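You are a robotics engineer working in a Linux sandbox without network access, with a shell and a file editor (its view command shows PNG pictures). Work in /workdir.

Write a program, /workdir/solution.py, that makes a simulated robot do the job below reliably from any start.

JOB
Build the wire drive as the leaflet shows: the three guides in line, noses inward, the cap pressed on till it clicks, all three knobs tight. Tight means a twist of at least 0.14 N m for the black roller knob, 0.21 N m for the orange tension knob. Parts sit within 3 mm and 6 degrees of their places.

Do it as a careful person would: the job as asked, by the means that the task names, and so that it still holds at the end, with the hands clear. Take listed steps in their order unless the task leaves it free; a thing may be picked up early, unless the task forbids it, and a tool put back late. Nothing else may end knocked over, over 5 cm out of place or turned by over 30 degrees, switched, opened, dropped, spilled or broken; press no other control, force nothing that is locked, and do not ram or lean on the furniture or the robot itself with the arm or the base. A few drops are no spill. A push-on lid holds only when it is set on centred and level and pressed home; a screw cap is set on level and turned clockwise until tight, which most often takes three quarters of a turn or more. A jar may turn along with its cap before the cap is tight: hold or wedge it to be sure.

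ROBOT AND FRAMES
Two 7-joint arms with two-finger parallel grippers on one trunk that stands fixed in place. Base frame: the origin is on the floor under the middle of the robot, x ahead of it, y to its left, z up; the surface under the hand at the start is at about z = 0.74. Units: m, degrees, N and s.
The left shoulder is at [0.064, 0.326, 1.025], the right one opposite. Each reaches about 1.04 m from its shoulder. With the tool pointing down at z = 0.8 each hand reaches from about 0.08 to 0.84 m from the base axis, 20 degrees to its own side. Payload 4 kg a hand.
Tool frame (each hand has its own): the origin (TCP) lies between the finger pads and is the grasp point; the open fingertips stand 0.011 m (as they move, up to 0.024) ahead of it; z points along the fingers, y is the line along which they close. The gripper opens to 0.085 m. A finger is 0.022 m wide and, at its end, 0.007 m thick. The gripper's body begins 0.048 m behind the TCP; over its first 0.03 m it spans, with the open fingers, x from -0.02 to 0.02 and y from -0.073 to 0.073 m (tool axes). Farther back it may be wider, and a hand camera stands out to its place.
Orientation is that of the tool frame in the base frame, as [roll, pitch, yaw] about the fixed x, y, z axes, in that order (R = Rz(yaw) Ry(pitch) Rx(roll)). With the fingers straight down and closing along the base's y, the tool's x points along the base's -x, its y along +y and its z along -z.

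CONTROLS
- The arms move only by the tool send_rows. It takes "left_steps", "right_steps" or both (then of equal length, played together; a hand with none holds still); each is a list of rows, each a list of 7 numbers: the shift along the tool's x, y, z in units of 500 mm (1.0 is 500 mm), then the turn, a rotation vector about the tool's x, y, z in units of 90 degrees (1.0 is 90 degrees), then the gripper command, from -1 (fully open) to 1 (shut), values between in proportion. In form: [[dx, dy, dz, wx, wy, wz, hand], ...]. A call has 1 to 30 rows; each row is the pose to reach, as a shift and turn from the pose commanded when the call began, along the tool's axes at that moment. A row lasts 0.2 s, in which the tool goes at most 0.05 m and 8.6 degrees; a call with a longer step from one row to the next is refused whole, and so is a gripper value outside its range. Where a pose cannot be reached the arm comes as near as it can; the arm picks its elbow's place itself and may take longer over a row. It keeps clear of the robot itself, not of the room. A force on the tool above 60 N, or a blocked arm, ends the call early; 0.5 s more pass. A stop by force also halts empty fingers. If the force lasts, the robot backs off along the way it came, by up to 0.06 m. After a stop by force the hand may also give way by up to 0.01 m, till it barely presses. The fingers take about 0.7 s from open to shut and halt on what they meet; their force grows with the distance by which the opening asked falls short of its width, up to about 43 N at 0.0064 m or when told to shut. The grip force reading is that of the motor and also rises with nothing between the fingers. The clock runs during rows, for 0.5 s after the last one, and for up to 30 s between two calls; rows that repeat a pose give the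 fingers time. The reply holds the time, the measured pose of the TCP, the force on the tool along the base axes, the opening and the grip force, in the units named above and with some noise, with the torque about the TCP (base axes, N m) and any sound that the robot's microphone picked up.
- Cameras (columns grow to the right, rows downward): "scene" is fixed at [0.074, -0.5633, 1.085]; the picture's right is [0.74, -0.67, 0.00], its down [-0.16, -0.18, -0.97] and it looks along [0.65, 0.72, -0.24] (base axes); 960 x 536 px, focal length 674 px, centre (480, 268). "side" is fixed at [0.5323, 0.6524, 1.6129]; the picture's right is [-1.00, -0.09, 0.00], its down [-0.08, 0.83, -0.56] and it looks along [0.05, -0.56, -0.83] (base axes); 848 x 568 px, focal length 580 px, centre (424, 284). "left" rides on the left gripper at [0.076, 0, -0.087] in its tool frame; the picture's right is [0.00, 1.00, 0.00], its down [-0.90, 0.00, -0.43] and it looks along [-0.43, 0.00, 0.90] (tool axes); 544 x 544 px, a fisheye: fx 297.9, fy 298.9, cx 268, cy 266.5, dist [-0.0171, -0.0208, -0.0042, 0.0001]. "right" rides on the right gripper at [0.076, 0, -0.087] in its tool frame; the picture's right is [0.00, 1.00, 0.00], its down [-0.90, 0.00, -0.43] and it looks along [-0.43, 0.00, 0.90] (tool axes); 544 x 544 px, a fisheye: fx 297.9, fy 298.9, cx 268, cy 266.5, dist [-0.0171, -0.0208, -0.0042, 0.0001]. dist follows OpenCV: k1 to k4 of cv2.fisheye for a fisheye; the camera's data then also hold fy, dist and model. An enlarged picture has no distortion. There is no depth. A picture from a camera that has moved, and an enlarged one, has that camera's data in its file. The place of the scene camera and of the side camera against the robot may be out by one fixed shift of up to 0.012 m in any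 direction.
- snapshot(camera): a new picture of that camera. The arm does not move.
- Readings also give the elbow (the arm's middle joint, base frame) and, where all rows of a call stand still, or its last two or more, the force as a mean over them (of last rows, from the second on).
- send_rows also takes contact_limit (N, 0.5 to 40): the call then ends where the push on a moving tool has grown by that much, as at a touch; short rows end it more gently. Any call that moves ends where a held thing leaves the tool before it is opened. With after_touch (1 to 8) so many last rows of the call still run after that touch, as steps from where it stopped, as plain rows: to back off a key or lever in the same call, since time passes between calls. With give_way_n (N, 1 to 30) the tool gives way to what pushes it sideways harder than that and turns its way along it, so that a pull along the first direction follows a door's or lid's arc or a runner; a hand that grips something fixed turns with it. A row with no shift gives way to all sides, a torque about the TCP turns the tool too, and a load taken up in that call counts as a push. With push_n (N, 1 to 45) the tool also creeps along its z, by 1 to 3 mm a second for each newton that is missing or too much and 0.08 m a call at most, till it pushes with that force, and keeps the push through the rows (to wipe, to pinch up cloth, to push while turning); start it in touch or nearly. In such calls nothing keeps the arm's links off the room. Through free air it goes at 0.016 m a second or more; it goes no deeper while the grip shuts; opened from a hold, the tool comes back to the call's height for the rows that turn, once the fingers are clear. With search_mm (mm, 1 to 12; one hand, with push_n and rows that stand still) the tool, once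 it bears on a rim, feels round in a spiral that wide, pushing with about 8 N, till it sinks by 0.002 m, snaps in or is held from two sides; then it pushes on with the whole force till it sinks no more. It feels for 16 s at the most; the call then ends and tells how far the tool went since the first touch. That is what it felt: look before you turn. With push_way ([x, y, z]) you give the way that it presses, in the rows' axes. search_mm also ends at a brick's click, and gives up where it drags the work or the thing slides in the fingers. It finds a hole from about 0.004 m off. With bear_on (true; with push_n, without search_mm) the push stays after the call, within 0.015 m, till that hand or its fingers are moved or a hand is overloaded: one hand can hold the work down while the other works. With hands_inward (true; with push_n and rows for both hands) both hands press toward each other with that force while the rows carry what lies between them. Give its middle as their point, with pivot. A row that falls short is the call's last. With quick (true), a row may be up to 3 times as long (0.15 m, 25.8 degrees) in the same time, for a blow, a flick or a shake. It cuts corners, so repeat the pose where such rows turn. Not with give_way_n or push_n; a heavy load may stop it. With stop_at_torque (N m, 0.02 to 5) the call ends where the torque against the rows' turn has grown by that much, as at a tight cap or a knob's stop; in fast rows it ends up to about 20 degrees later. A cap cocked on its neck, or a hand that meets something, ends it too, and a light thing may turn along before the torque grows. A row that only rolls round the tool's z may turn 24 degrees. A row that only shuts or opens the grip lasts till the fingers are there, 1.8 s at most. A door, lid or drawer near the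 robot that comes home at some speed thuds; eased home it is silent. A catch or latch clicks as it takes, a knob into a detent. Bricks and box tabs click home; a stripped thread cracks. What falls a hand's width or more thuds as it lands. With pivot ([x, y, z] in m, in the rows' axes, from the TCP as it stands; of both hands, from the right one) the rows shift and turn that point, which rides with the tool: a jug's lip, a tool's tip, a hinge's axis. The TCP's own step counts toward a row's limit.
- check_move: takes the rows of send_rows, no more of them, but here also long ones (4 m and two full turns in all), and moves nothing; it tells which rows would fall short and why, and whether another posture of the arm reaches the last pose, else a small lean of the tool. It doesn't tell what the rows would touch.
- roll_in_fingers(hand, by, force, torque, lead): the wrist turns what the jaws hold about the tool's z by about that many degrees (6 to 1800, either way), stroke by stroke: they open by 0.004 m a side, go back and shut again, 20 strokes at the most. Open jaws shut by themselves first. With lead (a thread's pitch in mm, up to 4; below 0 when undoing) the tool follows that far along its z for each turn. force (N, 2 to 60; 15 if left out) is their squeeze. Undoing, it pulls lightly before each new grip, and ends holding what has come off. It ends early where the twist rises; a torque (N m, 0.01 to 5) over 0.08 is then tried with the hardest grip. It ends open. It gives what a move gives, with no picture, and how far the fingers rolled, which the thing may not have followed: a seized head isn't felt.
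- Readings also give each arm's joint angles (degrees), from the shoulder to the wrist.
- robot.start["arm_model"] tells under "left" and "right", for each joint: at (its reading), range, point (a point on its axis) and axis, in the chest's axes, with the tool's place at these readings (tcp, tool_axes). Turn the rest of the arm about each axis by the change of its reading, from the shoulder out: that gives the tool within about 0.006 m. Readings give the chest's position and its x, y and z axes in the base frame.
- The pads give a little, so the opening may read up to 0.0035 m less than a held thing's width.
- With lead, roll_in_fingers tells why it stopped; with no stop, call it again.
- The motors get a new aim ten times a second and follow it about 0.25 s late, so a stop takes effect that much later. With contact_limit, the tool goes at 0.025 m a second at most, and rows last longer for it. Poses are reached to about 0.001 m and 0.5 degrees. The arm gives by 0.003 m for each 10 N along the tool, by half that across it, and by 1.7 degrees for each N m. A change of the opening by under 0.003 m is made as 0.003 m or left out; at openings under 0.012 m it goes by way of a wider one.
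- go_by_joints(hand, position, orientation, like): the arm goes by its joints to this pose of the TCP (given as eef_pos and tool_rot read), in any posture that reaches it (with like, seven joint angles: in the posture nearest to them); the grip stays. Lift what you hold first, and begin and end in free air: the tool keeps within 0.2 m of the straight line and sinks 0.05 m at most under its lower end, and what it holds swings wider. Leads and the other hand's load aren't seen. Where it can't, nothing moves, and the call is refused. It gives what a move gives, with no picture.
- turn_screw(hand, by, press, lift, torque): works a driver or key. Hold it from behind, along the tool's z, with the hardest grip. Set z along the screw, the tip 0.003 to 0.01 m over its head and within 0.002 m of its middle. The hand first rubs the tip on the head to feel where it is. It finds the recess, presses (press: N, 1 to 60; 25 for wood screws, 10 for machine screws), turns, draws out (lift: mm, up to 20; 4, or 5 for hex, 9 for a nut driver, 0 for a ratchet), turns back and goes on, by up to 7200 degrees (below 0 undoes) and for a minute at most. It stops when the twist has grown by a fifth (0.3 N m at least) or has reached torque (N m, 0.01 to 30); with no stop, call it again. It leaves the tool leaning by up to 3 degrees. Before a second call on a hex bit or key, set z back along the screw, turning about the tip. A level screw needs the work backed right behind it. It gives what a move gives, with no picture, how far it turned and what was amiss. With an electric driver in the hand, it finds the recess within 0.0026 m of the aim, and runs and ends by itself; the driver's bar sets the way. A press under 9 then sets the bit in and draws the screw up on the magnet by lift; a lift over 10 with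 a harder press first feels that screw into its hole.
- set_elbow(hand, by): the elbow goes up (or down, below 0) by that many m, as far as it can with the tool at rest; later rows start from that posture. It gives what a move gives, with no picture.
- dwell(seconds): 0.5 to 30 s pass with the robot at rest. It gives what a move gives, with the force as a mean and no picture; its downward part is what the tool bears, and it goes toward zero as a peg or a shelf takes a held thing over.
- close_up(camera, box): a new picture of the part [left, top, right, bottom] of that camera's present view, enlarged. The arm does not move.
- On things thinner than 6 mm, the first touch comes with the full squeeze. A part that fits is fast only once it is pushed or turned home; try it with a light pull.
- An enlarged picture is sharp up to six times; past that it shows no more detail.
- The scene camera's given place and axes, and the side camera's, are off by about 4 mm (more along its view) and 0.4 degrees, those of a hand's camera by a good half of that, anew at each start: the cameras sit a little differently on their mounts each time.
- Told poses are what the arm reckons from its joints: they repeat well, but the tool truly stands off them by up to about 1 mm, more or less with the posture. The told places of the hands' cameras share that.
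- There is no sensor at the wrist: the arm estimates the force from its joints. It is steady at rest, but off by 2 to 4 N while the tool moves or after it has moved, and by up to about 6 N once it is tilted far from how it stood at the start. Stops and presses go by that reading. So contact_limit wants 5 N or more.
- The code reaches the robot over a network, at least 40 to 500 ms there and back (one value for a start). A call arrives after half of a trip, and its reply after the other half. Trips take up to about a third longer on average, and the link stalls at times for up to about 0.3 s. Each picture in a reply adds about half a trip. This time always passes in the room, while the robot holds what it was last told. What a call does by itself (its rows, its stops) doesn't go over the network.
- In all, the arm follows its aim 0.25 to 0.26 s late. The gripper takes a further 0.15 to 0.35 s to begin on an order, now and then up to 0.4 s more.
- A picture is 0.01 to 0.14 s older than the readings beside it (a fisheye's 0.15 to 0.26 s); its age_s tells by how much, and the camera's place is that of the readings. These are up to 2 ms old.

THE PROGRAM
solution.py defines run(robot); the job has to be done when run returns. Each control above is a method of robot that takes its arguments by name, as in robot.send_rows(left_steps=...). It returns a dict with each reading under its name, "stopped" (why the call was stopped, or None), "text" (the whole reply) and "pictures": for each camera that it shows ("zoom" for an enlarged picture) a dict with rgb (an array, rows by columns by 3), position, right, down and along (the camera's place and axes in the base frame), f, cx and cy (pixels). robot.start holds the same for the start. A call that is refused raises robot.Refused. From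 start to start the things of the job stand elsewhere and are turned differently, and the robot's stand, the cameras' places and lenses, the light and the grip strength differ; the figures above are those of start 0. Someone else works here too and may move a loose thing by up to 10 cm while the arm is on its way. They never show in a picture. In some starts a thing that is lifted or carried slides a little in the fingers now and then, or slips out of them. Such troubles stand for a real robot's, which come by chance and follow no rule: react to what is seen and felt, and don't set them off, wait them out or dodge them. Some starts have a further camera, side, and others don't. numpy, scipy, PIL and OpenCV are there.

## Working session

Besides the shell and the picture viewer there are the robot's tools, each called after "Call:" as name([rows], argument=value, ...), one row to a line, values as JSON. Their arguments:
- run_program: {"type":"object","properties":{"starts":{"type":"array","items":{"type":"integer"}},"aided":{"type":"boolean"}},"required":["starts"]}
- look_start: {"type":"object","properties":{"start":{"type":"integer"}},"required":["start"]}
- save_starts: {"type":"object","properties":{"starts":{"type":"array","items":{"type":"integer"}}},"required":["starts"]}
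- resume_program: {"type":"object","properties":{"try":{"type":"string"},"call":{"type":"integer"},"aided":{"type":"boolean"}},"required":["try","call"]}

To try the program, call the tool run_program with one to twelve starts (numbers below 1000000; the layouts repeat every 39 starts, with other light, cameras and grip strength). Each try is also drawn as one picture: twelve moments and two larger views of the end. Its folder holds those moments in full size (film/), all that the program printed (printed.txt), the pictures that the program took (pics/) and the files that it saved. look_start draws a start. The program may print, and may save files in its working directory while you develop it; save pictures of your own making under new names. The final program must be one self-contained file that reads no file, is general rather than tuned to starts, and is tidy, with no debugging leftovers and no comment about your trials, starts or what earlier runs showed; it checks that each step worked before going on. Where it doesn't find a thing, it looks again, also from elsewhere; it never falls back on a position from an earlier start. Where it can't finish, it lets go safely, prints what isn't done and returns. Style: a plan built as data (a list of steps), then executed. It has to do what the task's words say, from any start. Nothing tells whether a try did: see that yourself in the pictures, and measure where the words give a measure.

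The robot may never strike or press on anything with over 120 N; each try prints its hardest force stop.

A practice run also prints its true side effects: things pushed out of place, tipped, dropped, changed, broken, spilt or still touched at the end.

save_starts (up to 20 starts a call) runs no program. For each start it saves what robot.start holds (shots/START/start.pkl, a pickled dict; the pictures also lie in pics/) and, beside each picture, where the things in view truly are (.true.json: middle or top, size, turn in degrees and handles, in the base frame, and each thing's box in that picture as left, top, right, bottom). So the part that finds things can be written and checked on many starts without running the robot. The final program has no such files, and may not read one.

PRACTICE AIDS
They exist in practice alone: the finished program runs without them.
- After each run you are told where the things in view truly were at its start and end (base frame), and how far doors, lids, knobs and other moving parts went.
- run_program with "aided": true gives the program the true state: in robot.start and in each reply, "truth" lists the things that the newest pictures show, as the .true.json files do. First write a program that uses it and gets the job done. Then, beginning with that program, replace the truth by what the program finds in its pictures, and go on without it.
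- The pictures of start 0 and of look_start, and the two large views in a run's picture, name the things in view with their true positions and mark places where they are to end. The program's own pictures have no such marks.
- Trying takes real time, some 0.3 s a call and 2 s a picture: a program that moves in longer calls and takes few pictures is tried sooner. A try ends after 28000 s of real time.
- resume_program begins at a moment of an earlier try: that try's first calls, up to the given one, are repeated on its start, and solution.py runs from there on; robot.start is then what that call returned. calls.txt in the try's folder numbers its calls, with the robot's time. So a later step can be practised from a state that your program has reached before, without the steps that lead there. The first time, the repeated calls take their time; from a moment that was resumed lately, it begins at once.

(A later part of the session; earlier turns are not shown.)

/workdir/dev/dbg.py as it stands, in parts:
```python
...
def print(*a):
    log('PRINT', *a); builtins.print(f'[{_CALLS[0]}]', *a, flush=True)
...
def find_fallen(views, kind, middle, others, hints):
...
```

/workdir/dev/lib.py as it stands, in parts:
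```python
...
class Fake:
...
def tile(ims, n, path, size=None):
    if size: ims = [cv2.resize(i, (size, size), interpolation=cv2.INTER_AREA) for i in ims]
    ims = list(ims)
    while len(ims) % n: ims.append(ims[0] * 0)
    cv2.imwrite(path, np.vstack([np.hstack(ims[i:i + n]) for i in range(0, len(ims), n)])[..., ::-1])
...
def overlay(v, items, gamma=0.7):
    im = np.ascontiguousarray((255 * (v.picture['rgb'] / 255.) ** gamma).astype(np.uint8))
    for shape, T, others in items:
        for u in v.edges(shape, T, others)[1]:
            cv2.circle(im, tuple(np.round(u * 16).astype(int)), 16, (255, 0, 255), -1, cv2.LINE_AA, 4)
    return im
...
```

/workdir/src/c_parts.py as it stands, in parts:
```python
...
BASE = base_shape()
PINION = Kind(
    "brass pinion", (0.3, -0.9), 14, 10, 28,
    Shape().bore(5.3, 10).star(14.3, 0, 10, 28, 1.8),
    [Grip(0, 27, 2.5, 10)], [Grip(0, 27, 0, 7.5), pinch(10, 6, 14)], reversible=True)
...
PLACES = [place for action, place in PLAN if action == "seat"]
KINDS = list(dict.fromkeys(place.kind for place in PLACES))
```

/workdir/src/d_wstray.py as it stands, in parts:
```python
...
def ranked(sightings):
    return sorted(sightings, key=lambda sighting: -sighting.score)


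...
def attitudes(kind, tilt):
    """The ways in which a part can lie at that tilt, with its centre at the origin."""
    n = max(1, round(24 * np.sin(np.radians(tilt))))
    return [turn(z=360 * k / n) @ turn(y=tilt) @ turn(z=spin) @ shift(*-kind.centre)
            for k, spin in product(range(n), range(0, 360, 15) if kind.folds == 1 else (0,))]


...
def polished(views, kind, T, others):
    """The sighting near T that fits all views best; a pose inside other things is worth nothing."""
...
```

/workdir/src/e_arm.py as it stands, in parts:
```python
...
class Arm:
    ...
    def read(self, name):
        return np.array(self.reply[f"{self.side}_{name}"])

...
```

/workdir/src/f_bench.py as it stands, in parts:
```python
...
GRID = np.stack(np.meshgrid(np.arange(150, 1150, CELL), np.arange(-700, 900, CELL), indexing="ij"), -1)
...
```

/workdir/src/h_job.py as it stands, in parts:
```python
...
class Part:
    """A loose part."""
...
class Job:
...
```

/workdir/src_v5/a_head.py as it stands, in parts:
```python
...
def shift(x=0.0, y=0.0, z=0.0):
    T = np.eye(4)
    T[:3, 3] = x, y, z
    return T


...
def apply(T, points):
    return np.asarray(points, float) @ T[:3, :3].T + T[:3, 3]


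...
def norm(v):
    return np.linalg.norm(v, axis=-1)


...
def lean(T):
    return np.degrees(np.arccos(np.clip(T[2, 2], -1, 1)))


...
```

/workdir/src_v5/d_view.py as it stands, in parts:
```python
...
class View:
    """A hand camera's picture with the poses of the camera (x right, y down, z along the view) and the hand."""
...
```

Call:
run_program(starts=[79,81,82,84,85,87,89,90,92,94,95,96], aided=true)

```text
start 79: the program ran to its end; ended at 876 s after 600 calls; force stops 0; side effects: none; picture: runs/021_start79/film.png
truly, at the start (base frame, m): wire drive base middle [0.59, 0.067, 0.798], turned -9.0 degrees; brass pinion middle [0.434, -0.009, 0.745], turned -13.0 degrees; white centre guide middle [0.51, 0.21, 0.755], turned -89.0 degrees; black drive gear middle [0.458, 0.211, 0.751], turned 54.0 degrees; grooved feed roller middle [0.659, 0.434, 0.746], turned 111.0 degrees; geared pressure roller middle [0.627, -0.061, 0.751], turned 49.0 degrees; black drive gear middle [0.8, 0.476, 0.751], turned -143.0 degrees; grooved feed roller middle [0.482, 0.408, 0.746], turned 145.0 degrees; geared pressure roller middle [0.648, -0.2, 0.751], turned -164.0 degrees; blue inlet guide middle [0.484, -0.089, 0.756], turned 118.0 degrees; brass outlet guide middle [0.533, -0.077, 0.756], turned 122.0 degrees; red pressure bridge middle [0.553, -0.183, 0.75], turned -126.0 degrees; yellow shaft cap middle [0.621, 0.569, 0.748], turned 2.0 degrees; black roller knob middle [0.607, 0.256, 0.751], turned -173.0 degrees; black roller knob middle [0.571, 0.184, 0.751], turned -81.0 degrees; orange tension knob middle [0.424, -0.115, 0.757], turned 6.0 degrees
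truly, at the end (base frame, m): wire drive base middle [0.59, 0.067, 0.798], turned -9.0 degrees; brass pinion middle [0.545, 0.031, 0.831], turned 87.0 degrees; white centre guide middle [0.51, 0.21, 0.755], turned -89.0 degrees; black drive gear middle [0.458, 0.211, 0.751], turned 54.0 degrees; grooved feed roller middle [0.659, 0.434, 0.746], turned 111.0 degrees; geared pressure roller middle [0.627, -0.061, 0.751], turned 49.0 degrees; black drive gear middle [0.8, 0.476, 0.751], turned -143.0 degrees; grooved feed roller middle [0.482, 0.408, 0.746], turned 145.0 degrees; geared pressure roller middle [0.648, -0.2, 0.751], turned -164.0 degrees; blue inlet guide middle [0.484, -0.089, 0.756], turned 118.0 degrees; brass outlet guide middle [0.533, -0.077, 0.756], turned 122.0 degrees; red pressure bridge middle [0.553, -0.183, 0.75], turned -126.0 degrees; yellow shaft cap middle [0.621, 0.569, 0.748], turned 2.0 degrees; black roller knob middle [0.607, 0.256, 0.751], turned -173.0 degrees; black roller knob middle [0.571, 0.184, 0.751], turned -81.0 degrees; orange tension knob middle [0.424, -0.115, 0.757], turned 6.0 degrees
[596] Stopped: the brass pinion is not to be seen.
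real 1199 cpu 233

start 81: the program ran to its end; ended at 1171 s after 589 calls; force stops 0; side effects: none; picture: runs/021_start81/film.png
truly, at the start (base frame, m): wire drive base middle [0.526, 0.08, 0.798], turned -28.0 degrees; brass pinion middle [0.712, 0.167, 0.745], turned 113.0 degrees; white centre guide middle [0.708, 0.311, 0.755], turned -71.0 degrees; black drive gear middle [0.529, 0.552, 0.751], turned 27.0 degrees; grooved feed roller middle [0.626, 0.308, 0.746], turned -117.0 degrees; geared pressure roller middle [0.687, -0.011, 0.751], turned -48.0 degrees; black drive gear middle [0.561, 0.237, 0.751], turned 93.0 degrees; grooved feed roller middle [0.692, 0.433, 0.746], turned -12.0 degrees; geared pressure roller middle [0.522, -0.337, 0.751], turned 176.0 degrees; blue inlet guide middle [0.363, -0.203, 0.756], turned 98.0 degrees; brass outlet guide middle [0.544, -0.199, 0.756], turned -123.0 degrees; red pressure bridge middle [0.494, -0.115, 0.75], turned -166.0 degrees; yellow shaft cap middle [0.719, 0.101, 0.748], turned 173.0 degrees; black roller knob middle [0.478, 0.428, 0.751], turned 21.0 degrees; black roller knob middle [0.42, 0.268, 0.751], turned 28.0 degrees; orange tension knob middle [0.401, -0.075, 0.757], turned 67.0 degrees
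truly, at the end (base frame, m): wire drive base middle [0.526, 0.08, 0.798], turned -28.0 degrees; brass pinion middle [0.508, 0.045, 0.823], turned 87.0 degrees; white centre guide middle [0.449, -0.208, 0.747], turned 120.0 degrees; black drive gear middle [0.529, 0.552, 0.751], turned 27.0 degrees; grooved feed roller middle [0.626, 0.308, 0.746], turned -117.0 degrees; geared pressure roller middle [0.687, -0.011, 0.751], turned -48.0 degrees; black drive gear middle [0.561, 0.237, 0.751], turned 93.0 degrees; grooved feed roller middle [0.692, 0.433, 0.746], turned -12.0 degrees; geared pressure roller middle [0.522, -0.337, 0.751], turned 176.0 degrees; blue inlet guide middle [0.363, -0.203, 0.756], turned 98.0 degrees; brass outlet guide middle [0.544, -0.199, 0.756], turned -123.0 degrees; red pressure bridge middle [0.494, -0.115, 0.75], turned -166.0 degrees; yellow shaft cap middle [0.719, 0.101, 0.748], turned 173.0 degrees; black roller knob middle [0.478, 0.428, 0.751], turned 21.0 degrees; black roller knob middle [0.42, 0.268, 0.751], turned 28.0 degrees; orange tension knob middle [0.401, -0.075, 0.757], turned 67.0 degrees
[585] Stopped: no hand can get at the white centre guide.
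real 1232 cpu 242

start 82: the program ran to its end; ended at 2764 s after 1296 calls; force stops 0; side effects: wf roll0 was dropped, not set down; wf gear0 was dropped, not set down; wf press1 was dropped, not set down; picture: runs/021_start82/film.png
truly, at the start (base frame, m): wire drive base middle [0.648, -0.066, 0.798], turned -177.0 degrees; brass pinion middle [0.428, -0.045, 0.745], turned 59.0 degrees; white centre guide middle [0.418, 0.22, 0.755], turned -138.0 degrees; black drive gear middle [0.696, 0.218, 0.751], turned -144.0 degrees; grooved feed roller middle [0.518, 0.26, 0.746], turned -75.0 degrees; geared pressure roller middle [0.419, -0.314, 0.751], turned -141.0 degrees; black drive gear middle [0.549, 0.378, 0.751], turned 28.0 degrees; grooved feed roller middle [0.613, 0.166, 0.746], turned -85.0 degrees; geared pressure roller middle [0.505, -0.119, 0.751], turned 93.0 degrees; blue inlet guide middle [0.655, -0.284, 0.756], turned 28.0 degrees; brass outlet guide middle [0.53, -0.214, 0.756], turned 33.0 degrees; red pressure bridge middle [0.526, -0.356, 0.75], turned 64.0 degrees; yellow shaft cap middle [0.385, 0.367, 0.748], turned -152.0 degrees; black roller knob middle [0.447, 0.289, 0.751], turned -147.0 degrees; black roller knob middle [0.71, 0.353, 0.751], turned 101.0 degrees; orange tension knob middle [0.588, -0.203, 0.757], turned 92.0 degrees
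truly, at the end (base frame, m): wire drive base middle [0.654, -0.056, 0.798], turned 178.0 degrees; brass pinion middle [0.655, -0.017, 0.823], turned 62.0 degrees; white centre guide middle [0.654, -0.053, 0.833], turned 180.0 degrees; black drive gear middle [0.624, -0.032, 0.829], turned 142.0 degrees; grooved feed roller middle [0.624, -0.032, 0.834], turned 164.0 degrees; geared pressure roller middle [0.683, -0.074, 0.829], turned -146.0 degrees; black drive gear middle [0.684, -0.034, 0.829], turned -101.0 degrees; grooved feed roller middle [0.684, -0.034, 0.834], turned -107.0 degrees; geared pressure roller middle [0.624, -0.072, 0.829], turned 61.0 degrees; blue inlet guide middle [0.422, -0.006, 0.756], turned -75.0 degrees; brass outlet guide middle [0.53, -0.214, 0.756], turned 33.0 degrees; red pressure bridge middle [0.526, -0.356, 0.75], turned 64.0 degrees; yellow shaft cap middle [0.656, -0.017, 0.837], turned 166.0 degrees; black roller knob middle [0.685, -0.034, 0.852], turned -1.0 degrees; black roller knob middle [0.625, -0.032, 0.852], turned 45.0 degrees; orange tension knob middle [0.588, -0.203, 0.757], turned 92.0 degrees
[1290] Stopped: seat the blue inlet guide has failed too often.
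real 2150 cpu 346

start 84: the program ran to its end; ended at 3881 s after 2013 calls; force stops 0; side effects: wf press0 was dropped, not set down; wf gear0 was dropped, not set down; wf gear1 was dropped, not set down; wf roll1 was dropped, not set down; wf roll0 was dropped, not set down; picture: runs/021_start84/film.png
truly, at the start (base frame, m): wire drive base middle [0.645, 0.135, 0.798], turned 13.0 degrees; brass pinion middle [0.433, 0.382, 0.745], turned 2.0 degrees; white centre guide middle [0.687, 0.532, 0.755], turned 43.0 degrees; black drive gear middle [0.677, 0.428, 0.751], turned -125.0 degrees; grooved feed roller middle [0.516, 0.47, 0.746], turned -134.0 degrees; geared pressure roller middle [0.39, 0.049, 0.751], turned -95.0 degrees; black drive gear middle [0.454, 0.276, 0.751], turned -106.0 degrees; grooved feed roller middle [0.742, 0.603, 0.746], turned 81.0 degrees; geared pressure roller middle [0.547, -0.157, 0.751], turned -165.0 degrees; blue inlet guide middle [0.465, -0.089, 0.756], turned 64.0 degrees; brass outlet guide middle [0.529, -0.236, 0.756], turned 113.0 degrees; red pressure bridge middle [0.385, 0.175, 0.75], turned 4.0 degrees; yellow shaft cap middle [0.563, 0.336, 0.748], turned 95.0 degrees; black roller knob middle [0.636, 0.363, 0.751], turned -168.0 degrees; black roller knob middle [0.637, 0.272, 0.751], turned -138.0 degrees; orange tension knob middle [0.392, -0.09, 0.757], turned 158.0 degrees
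truly, at the end (base frame, m): wire drive base middle [0.645, 0.135, 0.798], turned 13.0 degrees; brass pinion middle [0.654, 0.098, 0.823], turned -39.0 degrees; white centre guide middle [0.646, 0.133, 0.833], turned 13.0 degrees; black drive gear middle [0.621, 0.106, 0.829], turned -168.0 degrees; grooved feed roller middle [0.621, 0.107, 0.834], turned -165.0 degrees; geared pressure roller middle [0.671, 0.158, 0.829], turned -41.0 degrees; black drive gear middle [0.679, 0.12, 0.829], turned -33.0 degrees; grooved feed roller middle [0.68, 0.119, 0.834], turned -57.0 degrees; geared pressure roller middle [0.612, 0.145, 0.829], turned -140.0 degrees; blue inlet guide middle [0.585, 0.119, 0.834], turned 13.0 degrees; brass outlet guide middle [0.706, 0.146, 0.834], turned -168.0 degrees; red pressure bridge middle [0.637, 0.169, 0.851], turned 13.0 degrees; yellow shaft cap middle [0.654, 0.097, 0.837], turned 79.0 degrees; black roller knob middle [0.621, 0.106, 0.852], turned -78.0 degrees; black roller knob middle [0.679, 0.12, 0.852], turned -167.0 degrees; orange tension knob middle [0.634, 0.183, 0.866], turned -151.0 degrees
[2013] The wire drive is built.
real 3635 cpu 890

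start 85: the program ran to its end; ended at 2097 s after 943 calls; force stops 0; side effects: wf roll0 was dropped, not set down; wf gear1 was dropped, not set down; wf press0 was dropped, not set down; wf press1 was dropped, not set down; wf bridge was dropped, not set down; picture: runs/021_start85/film.png
truly, at the start (base frame, m): wire drive base middle [0.453, -0.026, 0.798], turned -128.0 degrees; brass pinion middle [0.343, 0.426, 0.745], turned -109.0 degrees; white centre guide middle [0.374, 0.235, 0.755], turned 34.0 degrees; black drive gear middle [0.434, 0.151, 0.751], turned 98.0 degrees; grooved feed roller middle [0.657, 0.144, 0.746], turned 115.0 degrees; geared pressure roller middle [0.395, -0.402, 0.751], turned -78.0 degrees; black drive gear middle [0.418, 0.323, 0.751], turned -8.0 degrees; grooved feed roller middle [0.665, 0.033, 0.746], turned 84.0 degrees; geared pressure roller middle [0.651, -0.038, 0.751], turned -22.0 degrees; blue inlet guide middle [0.311, -0.248, 0.756], turned -178.0 degrees; brass outlet guide middle [0.425, -0.31, 0.756], turned -117.0 degrees; red pressure bridge middle [0.527, -0.375, 0.75], turned 146.0 degrees; yellow shaft cap middle [0.7, 0.24, 0.748], turned 160.0 degrees; black roller knob middle [0.536, 0.34, 0.751], turned 29.0 degrees; black roller knob middle [0.601, 0.33, 0.751], turned -158.0 degrees; orange tension knob middle [0.639, -0.244, 0.757], turned -110.0 degrees
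truly, at the end (base frame, m): wire drive base middle [0.453, -0.026, 0.798], turned -128.0 degrees; brass pinion middle [0.423, -0.002, 0.823], turned -179.0 degrees; white centre guide middle [0.451, -0.024, 0.833], turned 53.0 degrees; black drive gear middle [0.454, 0.012, 0.829], turned 79.0 degrees; grooved feed roller middle [0.417, -0.036, 0.834], turned 98.0 degrees; geared pressure roller middle [0.448, -0.06, 0.829], turned -82.0 degrees; black drive gear middle [0.417, -0.036, 0.829], turned -2.0 degrees; grooved feed roller middle [0.454, 0.012, 0.834], turned 117.0 degrees; geared pressure roller middle [0.485, -0.013, 0.829], turned 78.0 degrees; blue inlet guide middle [0.489, 0.025, 0.834], turned -128.0 degrees; brass outlet guide middle [0.413, -0.074, 0.834], turned 52.0 degrees; red pressure bridge middle [0.48, -0.047, 0.851], turned -128.0 degrees; yellow shaft cap middle [0.422, -0.003, 0.837], turned 123.0 degrees; black roller knob middle [0.453, 0.012, 0.852], turned 142.0 degrees; black roller knob middle [0.417, -0.036, 0.852], turned 142.0 degrees; orange tension knob middle [0.492, -0.056, 0.866], turned 91.0 degrees
[943] The wire drive is built.
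real 1695 cpu 193

start 87: the program ran to its end; ended at 2863 s after 1338 calls; force stops 0; side effects: wf press1 was dropped, not set down; wf gear1 was dropped, not set down; wf bridge was dropped, not set down; wf outlet was dropped, not set down; picture: runs/021_start87/film.png
truly, at the start (base frame, m): wire drive base middle [0.628, -0.112, 0.798], turned -85.0 degrees; brass pinion middle [0.627, 0.249, 0.745], turned 174.0 degrees; white centre guide middle [0.579, 0.367, 0.755], turned 28.0 degrees; black drive gear middle [0.639, 0.076, 0.751], turned -85.0 degrees; grooved feed roller middle [0.508, 0.443, 0.746], turned -140.0 degrees; geared pressure roller middle [0.534, 0.04, 0.751], turned -28.0 degrees; black drive gear middle [0.745, 0.527, 0.751], turned -45.0 degrees; grooved feed roller middle [0.517, 0.298, 0.746], turned -80.0 degrees; geared pressure roller middle [0.477, -0.339, 0.751], turned -81.0 degrees; blue inlet guide middle [0.781, -0.194, 0.756], turned 84.0 degrees; brass outlet guide middle [0.547, -0.312, 0.756], turned 30.0 degrees; red pressure bridge middle [0.455, 0.205, 0.75], turned -24.0 degrees; yellow shaft cap middle [0.476, 0.086, 0.748], turned 30.0 degrees; black roller knob middle [0.595, 0.171, 0.751], turned 97.0 degrees; black roller knob middle [0.464, 0.373, 0.751], turned 136.0 degrees; orange tension knob middle [0.635, -0.269, 0.757], turned 46.0 degrees
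truly, at the end (base frame, m): wire drive base middle [0.628, -0.112, 0.798], turned -85.0 degrees; brass pinion middle [0.59, -0.115, 0.823], turned 134.0 degrees; white centre guide middle [0.626, -0.112, 0.833], turned -86.0 degrees; black drive gear middle [0.603, -0.084, 0.829], turned 94.0 degrees; grooved feed roller middle [0.603, -0.084, 0.834], turned 174.0 degrees; geared pressure roller middle [0.643, -0.08, 0.829], turned 5.0 degrees; black drive gear middle [0.609, -0.144, 0.829], turned 86.0 degrees; grooved feed roller middle [0.609, -0.144, 0.834], turned -55.0 degrees; geared pressure roller middle [0.649, -0.14, 0.829], turned -120.0 degrees; blue inlet guide middle [0.62, -0.049, 0.834], turned -85.0 degrees; brass outlet guide middle [0.632, -0.174, 0.834], turned 95.0 degrees; red pressure bridge middle [0.662, -0.109, 0.851], turned -85.0 degrees; yellow shaft cap middle [0.59, -0.115, 0.837], turned 113.0 degrees; black roller knob middle [0.603, -0.084, 0.852], turned -54.0 degrees; black roller knob middle [0.608, -0.143, 0.852], turned -174.0 degrees; orange tension knob middle [0.678, -0.107, 0.866], turned 4.0 degrees
[1338] The wire drive is built.
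real 2297 cpu 355

start 89: the program ran to its end; ended at 1784 s after 890 calls; force stops 0; side effects: wf press1 was dropped, not set down; wf gear0 was dropped, not set down; wf roll1 was dropped, not set down; wf gear1 was dropped, not set down; picture: runs/021_start89/film.png
truly, at the start (base frame, m): wire drive base middle [0.593, 0.047, 0.798], turned -81.0 degrees; brass pinion middle [0.443, 0.025, 0.745], turned -93.0 degrees; white centre guide middle [0.608, 0.5, 0.755], turned 133.0 degrees; black drive gear middle [0.471, -0.037, 0.751], turned -2.0 degrees; grooved feed roller middle [0.464, 0.279, 0.746], turned -4.0 degrees; geared pressure roller middle [0.743, -0.305, 0.751], turned 104.0 degrees; black drive gear middle [0.683, 0.519, 0.751], turned 137.0 degrees; grooved feed roller middle [0.527, 0.338, 0.746], turned -89.0 degrees; geared pressure roller middle [0.439, -0.125, 0.751], turned 78.0 degrees; blue inlet guide middle [0.636, -0.303, 0.756], turned 62.0 degrees; brass outlet guide middle [0.703, -0.064, 0.756], turned 86.0 degrees; red pressure bridge middle [0.64, -0.162, 0.75], turned -104.0 degrees; yellow shaft cap middle [0.575, 0.379, 0.748], turned -79.0 degrees; black roller knob middle [0.464, 0.206, 0.751], turned -28.0 degrees; black roller knob middle [0.699, 0.303, 0.751], turned 89.0 degrees; orange tension knob middle [0.457, -0.327, 0.757], turned -138.0 degrees
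truly, at the end (base frame, m): wire drive base middle [0.593, 0.047, 0.798], turned -81.0 degrees; brass pinion middle [0.555, 0.041, 0.823], turned -55.0 degrees; white centre guide middle [0.59, 0.046, 0.833], turned 99.0 degrees; black drive gear middle [0.575, 0.014, 0.829], turned 80.0 degrees; grooved feed roller middle [0.575, 0.013, 0.834], turned -34.0 degrees; geared pressure roller middle [0.606, 0.079, 0.829], turned 11.0 degrees; black drive gear middle [0.566, 0.073, 0.829], turned 90.0 degrees; grooved feed roller middle [0.566, 0.073, 0.834], turned 101.0 degrees; geared pressure roller middle [0.615, 0.02, 0.829], turned 63.0 degrees; blue inlet guide middle [0.581, 0.109, 0.834], turned -82.0 degrees; brass outlet guide middle [0.688, -0.076, 0.749], turned 113.0 degrees; red pressure bridge middle [0.64, -0.162, 0.75], turned -104.0 degrees; yellow shaft cap middle [0.555, 0.041, 0.836], turned -104.0 degrees; black roller knob middle [0.575, 0.014, 0.852], turned 54.0 degrees; black roller knob middle [0.566, 0.073, 0.852], turned -82.0 degrees; orange tension knob middle [0.457, -0.327, 0.757], turned -138.0 degrees
[884] Stopped: no hand can get at the brass outlet guide.
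real 1541 cpu 234

start 90: the program ran to its end; ended at 3310 s after 1743 calls; force stops 0; side effects: wf gear1 was dropped, not set down; wf outlet was dropped, not set down; wf press1 was dropped, not set down; picture: runs/021_start90/film.png
truly, at the start (base frame, m): wire drive base middle [0.426, -0.069, 0.798], turned -11.0 degrees; brass pinion middle [0.473, 0.372, 0.745], turned -24.0 degrees; white centre guide middle [0.334, 0.355, 0.755], turned 54.0 degrees; black drive gear middle [0.442, 0.134, 0.751], turned 41.0 degrees; grooved feed roller middle [0.339, 0.116, 0.746], turned 132.0 degrees; geared pressure roller middle [0.52, -0.224, 0.751], turned 149.0 degrees; black drive gear middle [0.619, 0.173, 0.751], turned 26.0 degrees; grooved feed roller middle [0.763, 0.278, 0.746], turned 29.0 degrees; geared pressure roller middle [0.625, -0.138, 0.751], turned 80.0 degrees; blue inlet guide middle [0.336, -0.25, 0.756], turned -147.0 degrees; brass outlet guide middle [0.648, -0.269, 0.756], turned 0.0 degrees; red pressure bridge middle [0.647, -0.012, 0.75], turned 92.0 degrees; yellow shaft cap middle [0.607, 0.265, 0.748], turned -85.0 degrees; black roller knob middle [0.529, 0.227, 0.751], turned -168.0 degrees; black roller knob middle [0.447, 0.073, 0.751], turned 56.0 degrees; orange tension knob middle [0.626, -0.332, 0.757], turned -141.0 degrees
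truly, at the end (base frame, m): wire drive base middle [0.426, -0.07, 0.798], turned -12.0 degrees; brass pinion middle [0.418, -0.108, 0.823], turned 91.0 degrees; white centre guide middle [0.425, -0.072, 0.833], turned -11.0 degrees; black drive gear middle [0.45, -0.098, 0.829], turned 15.0 degrees; grooved feed roller middle [0.45, -0.098, 0.834], turned 150.0 degrees; geared pressure roller middle [0.4, -0.047, 0.829], turned 159.0 degrees; black drive gear middle [0.392, -0.085, 0.829], turned -57.0 degrees; grooved feed roller middle [0.392, -0.085, 0.834], turned -12.0 degrees; geared pressure roller middle [0.458, -0.058, 0.829], turned 60.0 degrees; blue inlet guide middle [0.364, -0.06, 0.834], turned -11.0 degrees; brass outlet guide middle [0.487, -0.085, 0.834], turned 168.0 degrees; red pressure bridge middle [0.432, -0.036, 0.851], turned -12.0 degrees; yellow shaft cap middle [0.418, -0.108, 0.836], turned -117.0 degrees; black roller knob middle [0.45, -0.098, 0.852], turned 168.0 degrees; black roller knob middle [0.392, -0.086, 0.852], turned 34.0 degrees; orange tension knob middle [0.436, -0.021, 0.866], turned -142.0 degrees
[1743] The wire drive is built.
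real 3035 cpu 575

start 92: the program ran to its end; ended at 318 s after 176 calls; force stops 0; side effects: none; picture: runs/021_start92/film.png
truly, at the start (base frame, m): wire drive base middle [0.572, 0.1, 0.798], turned -90.0 degrees; brass pinion middle [0.35, 0.115, 0.745], turned 69.0 degrees; white centre guide middle [0.663, 0.43, 0.755], turned -29.0 degrees; black drive gear middle [0.459, 0.192, 0.751], turned -34.0 degrees; grooved feed roller middle [0.491, 0.316, 0.746], turned -32.0 degrees; geared pressure roller middle [0.546, -0.069, 0.751], turned -170.0 degrees; black drive gear middle [0.424, 0.534, 0.751], turned 16.0 degrees; grooved feed roller middle [0.726, 0.034, 0.746], turned 149.0 degrees; geared pressure roller middle [0.435, 0.001, 0.751], turned -70.0 degrees; blue inlet guide middle [0.473, -0.175, 0.756], turned 139.0 degrees; brass outlet guide middle [0.454, -0.345, 0.756], turned -121.0 degrees; red pressure bridge middle [0.674, -0.056, 0.75], turned -98.0 degrees; yellow shaft cap middle [0.437, 0.123, 0.748], turned 84.0 degrees; black roller knob middle [0.461, 0.381, 0.751], turned -81.0 degrees; black roller knob middle [0.698, 0.14, 0.751], turned 73.0 degrees; orange tension knob middle [0.598, -0.23, 0.757], turned 124.0 degrees
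truly, at the end (base frame, m): wire drive base middle [0.572, 0.1, 0.798], turned -90.0 degrees; brass pinion middle [0.493, 0.159, 0.745], turned -85.0 degrees; white centre guide middle [0.663, 0.43, 0.755], turned -29.0 degrees; black drive gear middle [0.459, 0.192, 0.751], turned -34.0 degrees; grooved feed roller middle [0.491, 0.316, 0.746], turned -32.0 degrees; geared pressure roller middle [0.546, -0.069, 0.751], turned -170.0 degrees; black drive gear middle [0.424, 0.534, 0.751], turned 16.0 degrees; grooved feed roller middle [0.726, 0.034, 0.746], turned 149.0 degrees; geared pressure roller middle [0.435, 0.001, 0.751], turned -70.0 degrees; blue inlet guide middle [0.473, -0.175, 0.756], turned 139.0 degrees; brass outlet guide middle [0.454, -0.345, 0.756], turned -121.0 degrees; red pressure bridge middle [0.674, -0.056, 0.75], turned -98.0 degrees; yellow shaft cap middle [0.437, 0.123, 0.748], turned 84.0 degrees; black roller knob middle [0.461, 0.381, 0.751], turned -81.0 degrees; black roller knob middle [0.698, 0.14, 0.751], turned 73.0 degrees; orange tension knob middle [0.598, -0.23, 0.757], turned 124.0 degrees
[169] Stopped: no hand can get at the brass pinion.
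real 439 cpu 79

start 94: the program ran to its end; ended at 1931 s after 865 calls; force stops 0; side effects: wf press0 was dropped, not set down; wf roll0 was dropped, not set down; wf press1 was dropped, not set down; wf roll1 was dropped, not set down; picture: runs/021_start94/film.png
truly, at the start (base frame, m): wire drive base middle [0.551, 0.126, 0.798], turned 120.0 degrees; brass pinion middle [0.446, 0.585, 0.745], turned 100.0 degrees; white centre guide middle [0.422, 0.367, 0.755], turned -10.0 degrees; black drive gear middle [0.433, 0.449, 0.751], turned -152.0 degrees; grooved feed roller middle [0.77, 0.253, 0.746], turned -152.0 degrees; geared pressure roller middle [0.379, -0.074, 0.751], turned 166.0 degrees; black drive gear middle [0.528, 0.408, 0.751], turned -43.0 degrees; grooved feed roller middle [0.694, 0.559, 0.746], turned -142.0 degrees; geared pressure roller middle [0.571, -0.259, 0.751], turned 121.0 degrees; blue inlet guide middle [0.506, -0.059, 0.756], turned -45.0 degrees; brass outlet guide middle [0.383, 0.158, 0.756], turned 28.0 degrees; red pressure bridge middle [0.441, -0.323, 0.75], turned 95.0 degrees; yellow shaft cap middle [0.414, 0.01, 0.748], turned -47.0 degrees; black roller knob middle [0.611, 0.348, 0.751], turned 20.0 degrees; black roller knob middle [0.483, 0.327, 0.751], turned 177.0 degrees; orange tension knob middle [0.37, -0.183, 0.757], turned -18.0 degrees
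truly, at the end (base frame, m): wire drive base middle [0.551, 0.127, 0.798], turned 120.0 degrees; brass pinion middle [0.585, 0.145, 0.823], turned 30.0 degrees; white centre guide middle [0.553, 0.128, 0.833], turned -61.0 degrees; black drive gear middle [0.555, 0.163, 0.829], turned 174.0 degrees; grooved feed roller middle [0.555, 0.163, 0.834], turned -75.0 degrees; geared pressure roller middle [0.521, 0.143, 0.829], turned -114.0 degrees; black drive gear middle [0.586, 0.112, 0.829], turned -33.0 degrees; grooved feed roller middle [0.586, 0.111, 0.834], turned -85.0 degrees; geared pressure roller middle [0.551, 0.092, 0.829], turned 30.0 degrees; blue inlet guide middle [0.473, 0.048, 0.756], turned 140.0 degrees; brass outlet guide middle [0.383, 0.158, 0.756], turned 28.0 degrees; red pressure bridge middle [0.441, -0.323, 0.75], turned 95.0 degrees; yellow shaft cap middle [0.585, 0.146, 0.837], turned 90.0 degrees; black roller knob middle [0.585, 0.112, 0.852], turned -59.0 degrees; black roller knob middle [0.556, 0.164, 0.852], turned 120.0 degrees; orange tension knob middle [0.37, -0.183, 0.757], turned -18.0 degrees
[860] Stopped: no hand can get at the blue inlet guide.
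real 1637 cpu 256

start 95: the program ran to its end; ended at 2448 s after 1152 calls; force stops 0; side effects: wf roll1 was dropped, not set down; wf press1 was dropped, not set down; wf gear1 was dropped, not set down; picture: runs/021_start95/film.png
truly, at the start (base frame, m): wire drive base middle [0.665, 0.033, 0.798], turned -179.0 degrees; brass pinion middle [0.434, -0.056, 0.745], turned -1.0 degrees; white centre guide middle [0.847, 0.299, 0.755], turned 50.0 degrees; black drive gear middle [0.589, 0.552, 0.751], turned 123.0 degrees; grooved feed roller middle [0.529, 0.407, 0.746], turned 83.0 degrees; geared pressure roller middle [0.676, -0.114, 0.751], turned 104.0 degrees; black drive gear middle [0.455, 0.426, 0.751], turned 105.0 degrees; grooved feed roller middle [0.724, 0.369, 0.746], turned 165.0 degrees; geared pressure roller middle [0.705, -0.266, 0.751], turned 60.0 degrees; blue inlet guide middle [0.639, 0.173, 0.756], turned -33.0 degrees; brass outlet guide middle [0.454, 0.007, 0.756], turned 104.0 degrees; red pressure bridge middle [0.548, -0.159, 0.75], turned -17.0 degrees; yellow shaft cap middle [0.609, 0.417, 0.748], turned -108.0 degrees; black roller knob middle [0.5, 0.194, 0.751], turned 148.0 degrees; black roller knob middle [0.693, 0.208, 0.751], turned 21.0 degrees; orange tension knob middle [0.486, -0.045, 0.757], turned 95.0 degrees
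truly, at the end (base frame, m): wire drive base middle [0.665, 0.033, 0.798], turned -179.0 degrees; brass pinion middle [0.665, 0.071, 0.823], turned -179.0 degrees; white centre guide middle [0.665, 0.035, 0.833], turned 0.0 degrees; black drive gear middle [0.695, 0.056, 0.829], turned -161.0 degrees; grooved feed roller middle [0.695, 0.056, 0.834], turned -17.0 degrees; geared pressure roller middle [0.695, 0.016, 0.829], turned -134.0 degrees; black drive gear middle [0.635, 0.055, 0.829], turned 1.0 degrees; grooved feed roller middle [0.635, 0.055, 0.834], turned 30.0 degrees; geared pressure roller middle [0.635, 0.015, 0.829], turned -134.0 degrees; blue inlet guide middle [0.728, 0.036, 0.834], turned -179.0 degrees; brass outlet guide middle [0.602, 0.035, 0.834], turned 0.0 degrees; red pressure bridge middle [0.666, -0.001, 0.851], turned -179.0 degrees; yellow shaft cap middle [0.665, 0.071, 0.837], turned -148.0 degrees; black roller knob middle [0.634, 0.055, 0.852], turned -87.0 degrees; black roller knob middle [0.694, 0.056, 0.852], turned -134.0 degrees; orange tension knob middle [0.665, -0.017, 0.866], turned 91.0 degrees
[1152] The wire drive is built.
real 2004 cpu 259

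start 96: the program ran to its end; ended at 2411 s after 1162 calls; force stops 0; side effects: wf press1 was dropped, not set down; wf bridge was dropped, not set down; wf gear1 was dropped, not set down; wf roll1 was dropped, not set down; picture: runs/021_start96/film.png
truly, at the start (base frame, m): wire drive base middle [0.588, 0.05, 0.798], turned -152.0 degrees; brass pinion middle [0.516, 0.484, 0.745], turned 119.0 degrees; white centre guide middle [0.59, 0.415, 0.755], turned 4.0 degrees; black drive gear middle [0.594, 0.521, 0.751], turned 39.0 degrees; grooved feed roller middle [0.643, 0.329, 0.746], turned -50.0 degrees; geared pressure roller middle [0.434, 0.145, 0.751], turned -91.0 degrees; black drive gear middle [0.779, 0.079, 0.751], turned -3.0 degrees; grooved feed roller middle [0.565, 0.311, 0.746], turned -76.0 degrees; geared pressure roller middle [0.546, -0.129, 0.751], turned 122.0 degrees; blue inlet guide middle [0.778, -0.278, 0.756], turned -173.0 degrees; brass outlet guide middle [0.683, -0.171, 0.756], turned 1.0 degrees; red pressure bridge middle [0.764, -0.142, 0.75], turned 104.0 degrees; yellow shaft cap middle [0.632, 0.191, 0.748], turned 25.0 degrees; black roller knob middle [0.564, 0.375, 0.751], turned -18.0 degrees; black roller knob middle [0.535, 0.431, 0.751], turned 103.0 degrees; orange tension knob middle [0.468, -0.121, 0.757], turned -95.0 degrees
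truly, at the end (base frame, m): wire drive base middle [0.588, 0.05, 0.798], turned -152.0 degrees; brass pinion middle [0.57, 0.083, 0.823], turned 80.0 degrees; white centre guide middle [0.586, 0.052, 0.833], turned -150.0 degrees; black drive gear middle [0.603, 0.083, 0.829], turned 20.0 degrees; grooved feed roller middle [0.603, 0.083, 0.834], turned -72.0 degrees; geared pressure roller middle [0.623, 0.049, 0.829], turned -143.0 degrees; black drive gear middle [0.55, 0.055, 0.829], turned -161.0 degrees; grooved feed roller middle [0.55, 0.055, 0.834], turned -12.0 degrees; geared pressure roller middle [0.57, 0.02, 0.829], turned 123.0 degrees; blue inlet guide middle [0.641, 0.082, 0.834], turned -152.0 degrees; brass outlet guide middle [0.532, 0.023, 0.834], turned 28.0 degrees; red pressure bridge middle [0.603, 0.019, 0.851], turned -152.0 degrees; yellow shaft cap middle [0.569, 0.083, 0.837], turned 4.0 degrees; black roller knob middle [0.603, 0.084, 0.852], turned -19.0 degrees; black roller knob middle [0.55, 0.055, 0.852], turned -108.0 degrees; orange tension knob middle [0.611, 0.006, 0.866], turned 114.0 degrees
[1162] The wire drive is built.
real 2227 cpu 366
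```

```bash
cd /workdir/runs && grep -h INJECT 021_*/log.txt | wc -l; for s in 79 81 89 92 94; do echo "== $s"; grep -E "PRINT|INJECT|LOST|HUNTED|EXAMINED|RESCUE" 021_start$s/log.txt | grep -v "Not done" | tail -n 7 | sed -e 's/Grip(heading=/G(/' -e 's/, x=0.0, y=0.0, axial=False//' | cut -c1-230; done; echo == 82;  grep -E "PRINT|RESCUE" 021_start82/log.txt | tail -16 | cut -c1-150
```

```text
81
== 79
[302 428s] HUNTED brass pinion 94.26 [532.53  16.97 822.87] TRUE [(302, [547, 33, 832], 90)]
[302 428s] RESCUE brass pinion 8 20.14 left G(0, width=10, low=6, high=14, x=0.0, y=0.0, axial=True) 0 slants 5.76 0.0 [-30.34  46.62   0.    73.34  -6.07  62.27  18.04] [-54.86  62.57   0.    51.59   0.    65.84   9.86] to lean 9
[308 457s] PRINT seat the brass pinion: the hand met something on its way down
[359 484s] EXAMINED brass pinion 12 0.28 lean 76.62 [545.81  12.86 823.77] TRUE [(359, [545, 31, 831], 90)]
[379 528s] EXAMINED brass pinion 1 0.0 lean 0.0 [615.89 148.17 755.  ] TRUE [(379, [545, 31, 831], 90)]
[514 738s] EXAMINED brass pinion 1 0.0 lean 0.0 [578.   157.53 755.  ] TRUE [(514, [545, 31, 831], 90)]
[596 869s] PRINT Stopped: the brass pinion is not to be seen.
== 81
[530 1040s] HUNTED white centre guide 89.45 [ 450.36 -208.7   744.27] TRUE [(530, [452, -209, 747], 90)]
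[530 1040s] RESCUE white centre guide 8 23.49 left G(0, width=29.5, low=-6, high=6, x=0.0, y=0.0, axial=True) -180 slants 8.39 0.0 [ -50.39   68.46    0.     41.33   -7.66   74.34 -116.86] [-54.13  64.3    0.    49.76  -0.    65.9
[574 1134s] EXAMINED white centre guide 1 0.45 lean 90.47 [ 448.92 -207.76  745.8 ] TRUE [(574, [449, -208, 747], 90)]
[585 1155s] HUNTED white centre guide 90.47 [ 448.92 -207.76  745.8 ] TRUE [(585, [449, -208, 747], 90)]
[585 1155s] RESCUE white centre guide 8 inf
[585 1155s] RESCUE white centre guide 3 inf
[585 1155s] PRINT Stopped: no hand can get at the white centre guide.
== 89
[861 1718s] LOST brass outlet guide [701.9 -73.2 778.4] 6 base [589.6   46.71]
[861 1718s] PRINT seat the brass outlet guide: the right hand was stopped in row 5 (right hand): the held thing left the tool; the commanded pose is now the measured one
[884 1752s] EXAMINED brass outlet guide 1 0.73 lean 90.34 [690.62 -83.07 747.29] TRUE [(884, [688, -76, 749], 90)]
[884 1752s] HUNTED brass outlet guide 90.34 [690.62 -83.07 747.29] TRUE [(884, [688, -76, 749], 90)]
[884 1752s] RESCUE brass outlet guide 8 inf
[884 1752s] RESCUE brass outlet guide 3 inf
[884 1752s] PRINT Stopped: no hand can get at the brass outlet guide.
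== 92
[150 255s] LOST brass pinion [459.6 108.  904.9] 4 base [570.14  99.93]
[150 255s] PRINT seat the brass pinion: the right hand was stopped in row 4 (right hand): the held thing left the tool; the commanded pose is now the measured one
[169 293s] EXAMINED brass pinion 1 0.57 lean 0.89 [493.53 158.89 745.84] TRUE [(169, [493, 159, 745], 180)]
[169 293s] HUNTED brass pinion 0.0 [492.99 158.7  745.  ] TRUE [(169, [493, 159, 745], 180)]
[169 293s] RESCUE brass pinion 8 inf
[169 293s] RESCUE brass pinion 3 inf
[169 293s] PRINT Stopped: no hand can get at the brass pinion.
== 94
[837 1861s] INJECT blue inlet guide 0.0 [498.5 -52.3 925.7] base [553.05 128.16]
[839 1864s] PRINT seat the blue inlet guide: injected drop
[860 1904s] EXAMINED blue inlet guide 1 0.69 lean 90.42 [472.67  48.26 748.94] TRUE [(860, [473, 48, 756], 90)]
[860 1904s] HUNTED blue inlet guide 90.42 [472.67  48.26 748.94] TRUE [(860, [473, 48, 756], 90)]
[860 1904s] RESCUE blue inlet guide 8 inf
[860 1904s] RESCUE blue inlet guide 3 inf
[860 1904s] PRINT Stopped: no hand can get at the blue inlet guide.
== 82
[1229 2624s] PRINT seat the blue inlet guide: injected drop
[1248 2661s] RESCUE blue inlet guide 8 7.86 left Grip(heading=90, width=18, low=0, high=18, x=0.0, y=0.0, axial=False) 135 slants 45.11 45.0 [-43.35  
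[1263 2718s] PRINT seat the blue inlet guide: the left hand fell short on its way
[1265 2721s] PRINT seat the blue inlet guide: the left hand fell short on its way
[1267 2723s] PRINT seat the blue inlet guide: the left hand fell short on its way
[1268 2724s] PRINT seat the blue inlet guide: the left hand fell short on its way
[1270 2726s] PRINT seat the blue inlet guide: the left hand fell short on its way
[1272 2728s] PRINT seat the blue inlet guide: the left hand fell short on its way
[1274 2731s] PRINT seat the blue inlet guide: the left hand fell short on its way
[1276 2733s] PRINT seat the blue inlet guide: the left hand fell short on its way
[1278 2735s] PRINT seat the blue inlet guide: the left hand fell short on its way
[1286 2752s] PRINT seat the blue inlet guide: the left hand fell short on its way
[1290 2757s] PRINT seat the blue inlet guide: the left hand fell short on its way
[1290 2757s] PRINT Stopped: seat the blue inlet guide has failed too often.
[1296 2764s] PRINT withdrawing: the left hand fell short on its way
[1296 2764s] PRINT Not done: seat the blue inlet guide, seat the brass outlet guide, seat the red pressure bridge, seat the orange tension knob, screw
```

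```bash
cd /workdir/runs && grep -A14 -E "^\[1248 .*RESCUE" 021_start82/log.txt | cut -c1-330; grep -E "base sight_base" 021_start82/log.txt | awk '{print $1,$5,$6,$7,$8,$9}' | tr -d '[]' | awk '($3*$3+$4*$4>9)' | head; echo; grep -E "PRINT|INJECT|LOST|HUNTED|RESCUE" 021_start81/log.txt | sed -n 1,40p | sed -e 's/Grip(heading=/G(/' -e 's/, x=0.0, y=0.0//' -e 's/white centre guide//' -e 's/slants.*to lean/->/' | grep -v pinion | cut -c1-150; echo;  grep -E "PRINT|INJECT|LOST|EXAMINED|RESCUE" 021_start79/log.txt | head -8 | cut -c1-200
```

```text
[1248 2661s] RESCUE blue inlet guide 8 7.86 left Grip(heading=90, width=18, low=0, high=18, x=0.0, y=0.0, axial=False) 135 slants 45.11 45.0 [-43.35  80.34   0.    29.88 -44.49  42.23 -67.93] [-53.    77.42   0.    35.53  16.28 109.14 -21.42] to lean 180.0
[1250 2687s]   call go_by_joints heard None None {} [ 600.8 -407.5 1000.4] [ -9.2  34.8  -1.7  66.4   1.   79.1 111. ] [-1.  -1.3  0.6]
[1257 2704s]   move {'contact_limit': 8} [-0.25 -0.02 -0.64  0.09  0.12 -0.03] [ 0.9  1.1 -2.6] 
[1260 2708s]   grasped 17.9 18
[1261 2711s]   move {'contact_limit': 15} [-0.1  0.6  0.  -0.  -0.  -0. ] [ 0.  -1.5 -1. ] 
[1261 2711s] SET DOWN [424.84 -18.05 775.  ]
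[1263 2718s] PRINT seat the blue inlet guide: the left hand fell short on its way
[1263 2718s] FREE HAND [440.  -49.7 913.4] 17.9 blue inlet guide
[1264 2720s] SET DOWN [424.84 -18.05 775.  ]
[1265 2721s] PRINT seat the blue inlet guide: the left hand fell short on its way
[1265 2721s] FREE HAND [437.1 -42.7 921.3] 17.9 blue inlet guide
[1266 2722s] SET DOWN [424.84 -18.05 775.  ]
[1267 2723s] PRINT seat the blue inlet guide: the left hand fell short on its way
[1267 2723s] FREE HAND [437.2 -43.6 929.5] 17.9 blue inlet guide
[1267 2723s] SET DOWN [424.84 -18.05 775.  ]
840 0.19  3.45 3.57 -0.

[155 266s] INJECT  0.0 [708.1 311.1 914.8] base [524.94  77.32]
[157 269s] PRINT seat the : injected drop
[174 299s] HUNTED  90.22 [649.79 271.61 747.51] TRUE [(174, [649, 271, 747], 90)]
[174 299s] RESCUE  8 21.19 left G(0, width=29.5, low=-6, high=6, axial=True) -180 -> 90.0
[217 405s] HUNTED  91.51 [ 448.9  -207.99  745.56] TRUE [(217, [449, -208, 747], 90)]
[217 405s] RESCUE  8 23.88 right G(0, width=29.5, low=-6, high=6, axial=True) -15 -> 90.0
[254 488s] HUNTED  89.52 [ 450.25 -208.68  745.28] TRUE [(254, [451, -209, 747], 90)]
[254 488s] RESCUE  8 23.48 left G(0, width=29.5, low=-6, high=6, axial=True) -180 -> 90.0
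[302 588s] HUNTED  91.0 [ 449.42 -208.34  745.6 ] TRUE [(302, [450, -209, 747], 90)]
[302 588s] RESCUE  8 23.91 right G(0, width=29.5, low=-6, high=6, axial=True) -15 -> 90.0
[365 714s] HUNTED  91.54 [ 448.8  -210.23  744.88] TRUE [(365, [450, -210, 747], 90)]
[365 714s] RESCUE  8 25.12 right G(0, width=29.5, low=-6, high=6, axial=True) -45 -> 90.0
[385 759s] PRINT seat the : the right hand fell short on its way
[417 814s] HUNTED  94.16 [ 438.37 -221.05  744.79] TRUE [(417, [439, -221, 747], 90)]
[417 814s] RESCUE  8 24.08 left G(0, width=29.5, low=-6, high=6, axial=True) -180 -> 90.0
[472 925s] HUNTED  91.22 [ 449.54 -209.18  746.34] TRUE [(472, [450, -210, 747], 90)]
[472 925s] RESCUE  8 22.97 right G(0, width=29.5, low=-6, high=6, axial=True) -15 -> 90.0
[530 1040s] HUNTED  89.45 [ 450.36 -208.7   744.27] TRUE [(530, [452, -209, 747], 90)]
[530 1040s] RESCUE  8 23.49 left G(0, width=29.5, low=-6, high=6, axial=True) -180 -> 90.0
[585 1155s] HUNTED  90.47 [ 448.92 -207.76  745.8 ] TRUE [(585, [449, -208, 747], 90)]
[585 1155s] RESCUE  8 inf
[585 1155s] RESCUE  3 inf
[585 1155s] PRINT Stopped: no hand can get at the .
[589 1171s] PRINT Not done: seat the , seat the yellow shaft cap, press the yellow shaft cap, seat the black drive gear, seat the black drive gear, se

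[116 184s] INJECT brass pinion 0.67 [534.8  15.9 903. ] base [589.34  64.39]
[118 187s] PRINT seat the brass pinion: injected drop
[170 220s] EXAMINED brass pinion 12 0.37 lean 103.08 [532.13  17.54 824.7 ] TRUE [(170, [551, 33, 832], 90)]
[191 265s] EXAMINED brass pinion 1 0.0 lean 0.0 [615.94 148.06 755.  ] TRUE [(191, [551, 33, 832], 90)]
[196 275s] RESCUE brass pinion 8 16.15 right Grip(heading=0, width=27, low=2.5, high=10, x=0.0, y=0.0, axial=False) 60 slants 17.12 60.0 [  29.35   40.22    0.     91.31   19.33   37.39 -113.46] [ -7.
[204 310s] PRINT seat the brass pinion: the fingers did not close on it as they should
[256 345s] EXAMINED brass pinion 12 0.33 lean 94.26 [532.53  16.97 822.87] TRUE [(256, [547, 33, 832], 90)]
[275 387s] EXAMINED brass pinion 1 0.0 lean 0.0 [584.06 149.88 755.  ] TRUE [(275, [547, 33, 832], 90)]
```

```bash
cd /workdir && cat > dev/s3.py <<'EOF'
exec(open('/workdir/dev/lib.py').read())
cv2.setNumThreads(1)
KN = {k.name: k for k in KINDS}
def load(f):
    d = pickle.load(open(f, 'rb'))
    d['others'] = [(BASE, d['base'])] + [(PLACES[i].kind.shape, d['base'] @ PLACES[i].seat) for i in d['seated']] + [(KN[n].shape, T) for n, T in d['parts']]
    d['tiles'] = [[View(p, t, m, 85) for p, t, m in vs] for vs in zip(*d['views'])]
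    d['kind'] = KN[d['kind']]
    return d
def job_of(f, d):
    n = int(f.split('start')[1].split('/')[0]) % 39
    job = Job(Fake(n)); job.base = d['base']; job.seated = [PLACES[i] for i in d['seated']]; job.parts = [Part(KN[n], T) for n, T in d['parts']]
    job.bench.bare = (GRID[..., 0] > 380) & (GRID[..., 0] < 800) & (GRID[..., 1] > -350) & (GRID[..., 1] < 550)
    job.bench.room[:] = 100
    return job
EOF
python3 - <<'EOF'
exec(open('/workdir/dev/s3.py').read())
print(Fake(0).start['arm_model']['left']['range'])
d=load('/workdir/runs/021_start79/ex_0170.pkl')
c=np.array([551,33,832.])
i=int(np.argmin(norm(np.array(d['middles'])[:,:2]-c[:2])))
print(i, d['middles'][i])
vs=d['tiles'][i]
best=ranked(polished(vs,PINION,shift(*c)@T,d['others']) for T in attitudes(PINION,90))[0]
print(best.score, apply(best.pose,PINION.centre), lean(best.pose))
s=find_fallen(vs,PINION,d['middles'][i],d['others'],[]); print(s.score, apply(s.pose,PINION.centre))
tile([overlay(v,[(PINION.plain,best.pose,d['others'])]) for v in vs],3,'/tmp/a.jpg',450)
EOF
grep -E "^\[(8[0-4][0-9]) " runs/021_start82/log.txt | grep -vE "identify|hold-fit" | cut -c1-190 | tail -22
```

```text
[[-175.0, 175.0], [-126.0, 126.0], [-175.0, 175.0], [2.0, 145.0], [-175.0, 175.0], [-117.0, 117.0], [-175.0, 175.0]]
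3 [558.17  22.91 848.14]
0.3554215719696854 [550.25  32.43 832.27] 90.06027525606349
0.37442084307494555 [532.13  17.54 824.7 ]
[808 1856s]   call roll_in_fingers heard None the twist at the wrist rose to the torque asked for {'fingers rolled': 71.0, 'strokes': 3} [617.1 -44.9 878.5] [ 29.3  60.3 -15.2  39.5  13.3  8
[813 1861s]   sight_knob black roller knob 0.83 161 [-0.15 -0.39 -0.    0.   -0.    2.07] depth 1.14 v0813_sight_knob
[813 1861s]   knob [ 0.06  0.06 -0.79  0.   -0.    2.21]
[813 1861s]   leeway [-170, 50]
[817 1873s]   stroke 47.21 13.46 
[818 1873s]   sight_knob black roller knob 0.78 160 [ 0.02 -0.42 -0.   -0.   -0.    1.98] depth 0.48 v0818_sight_knob
[818 1873s]   knob [ 0.21 -0.66 -0.44 -0.   -0.    2.12]
[818 1873s]   holds_fast True
[819 1875s] TAKE geared pressure roller [ 502.9  -117.13] 0.93 right 0 Grip(heading=0, width=38, low=12.5, high=21, x=0.0, y=0.0, axial=False) rolls -40.81 -90.82
[821 1893s]   call go_by_joints heard None None {} [615.8 -40.5 896.4] [  33.4   57.7   -0.8   40.3    0.7   81.8 -120.1] [ 0.6 -1.1  0.1]
[827 1907s]   take geared pressure roller 0.66 369 [ 2.26 -1.23 -0.   -0.   -0.   -0.36] depth 2.03 v0827_take
[829 1912s]   move {'contact_limit': 8} [ 0.14  0.55 -0.64  0.   -0.    0.29] [ 1.3 -0.1 -0.3] 
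[834 1918s]   grasped 36.8 38
[835 1918s]   take geared pressure roller 0.59 337 [ 0.52 -0.14 -0.   -0.    0.   -0.01] depth 1.77 v0835_take
[835 1918s]   gripped 36.8 20.2 [-0.04  0.59 -0.44 -0.09 -0.07  0.01] ('true', array([ 0.59,  0.21, 23.7 ]), 0)
[840 1926s]   base sight_base 0.19 [ 3.45  3.57 -0.   -0.    0.   -0.34] v0840_base
[840 1926s] PRINT seat the geared pressure roller: the base is not where it was
[840 1926s] FREE HAND [679.  -80.8 913.2] 36.8 geared pressure roller
[845 1935s]   base <genexpr> 0.28 [-2.43  1.49  0.24 -1.08  0.07 -2.28] v0845_base
[845 1935s]   base <genexpr> 0.06 [-4.45  1.68 -0.24  0.12 -0.24 -0.45] v0845_base
[845 1935s] SCAN ((760, -50), 0) 5 False
[848 1940s] SCAN ((570, -50), 0) 5 False
```

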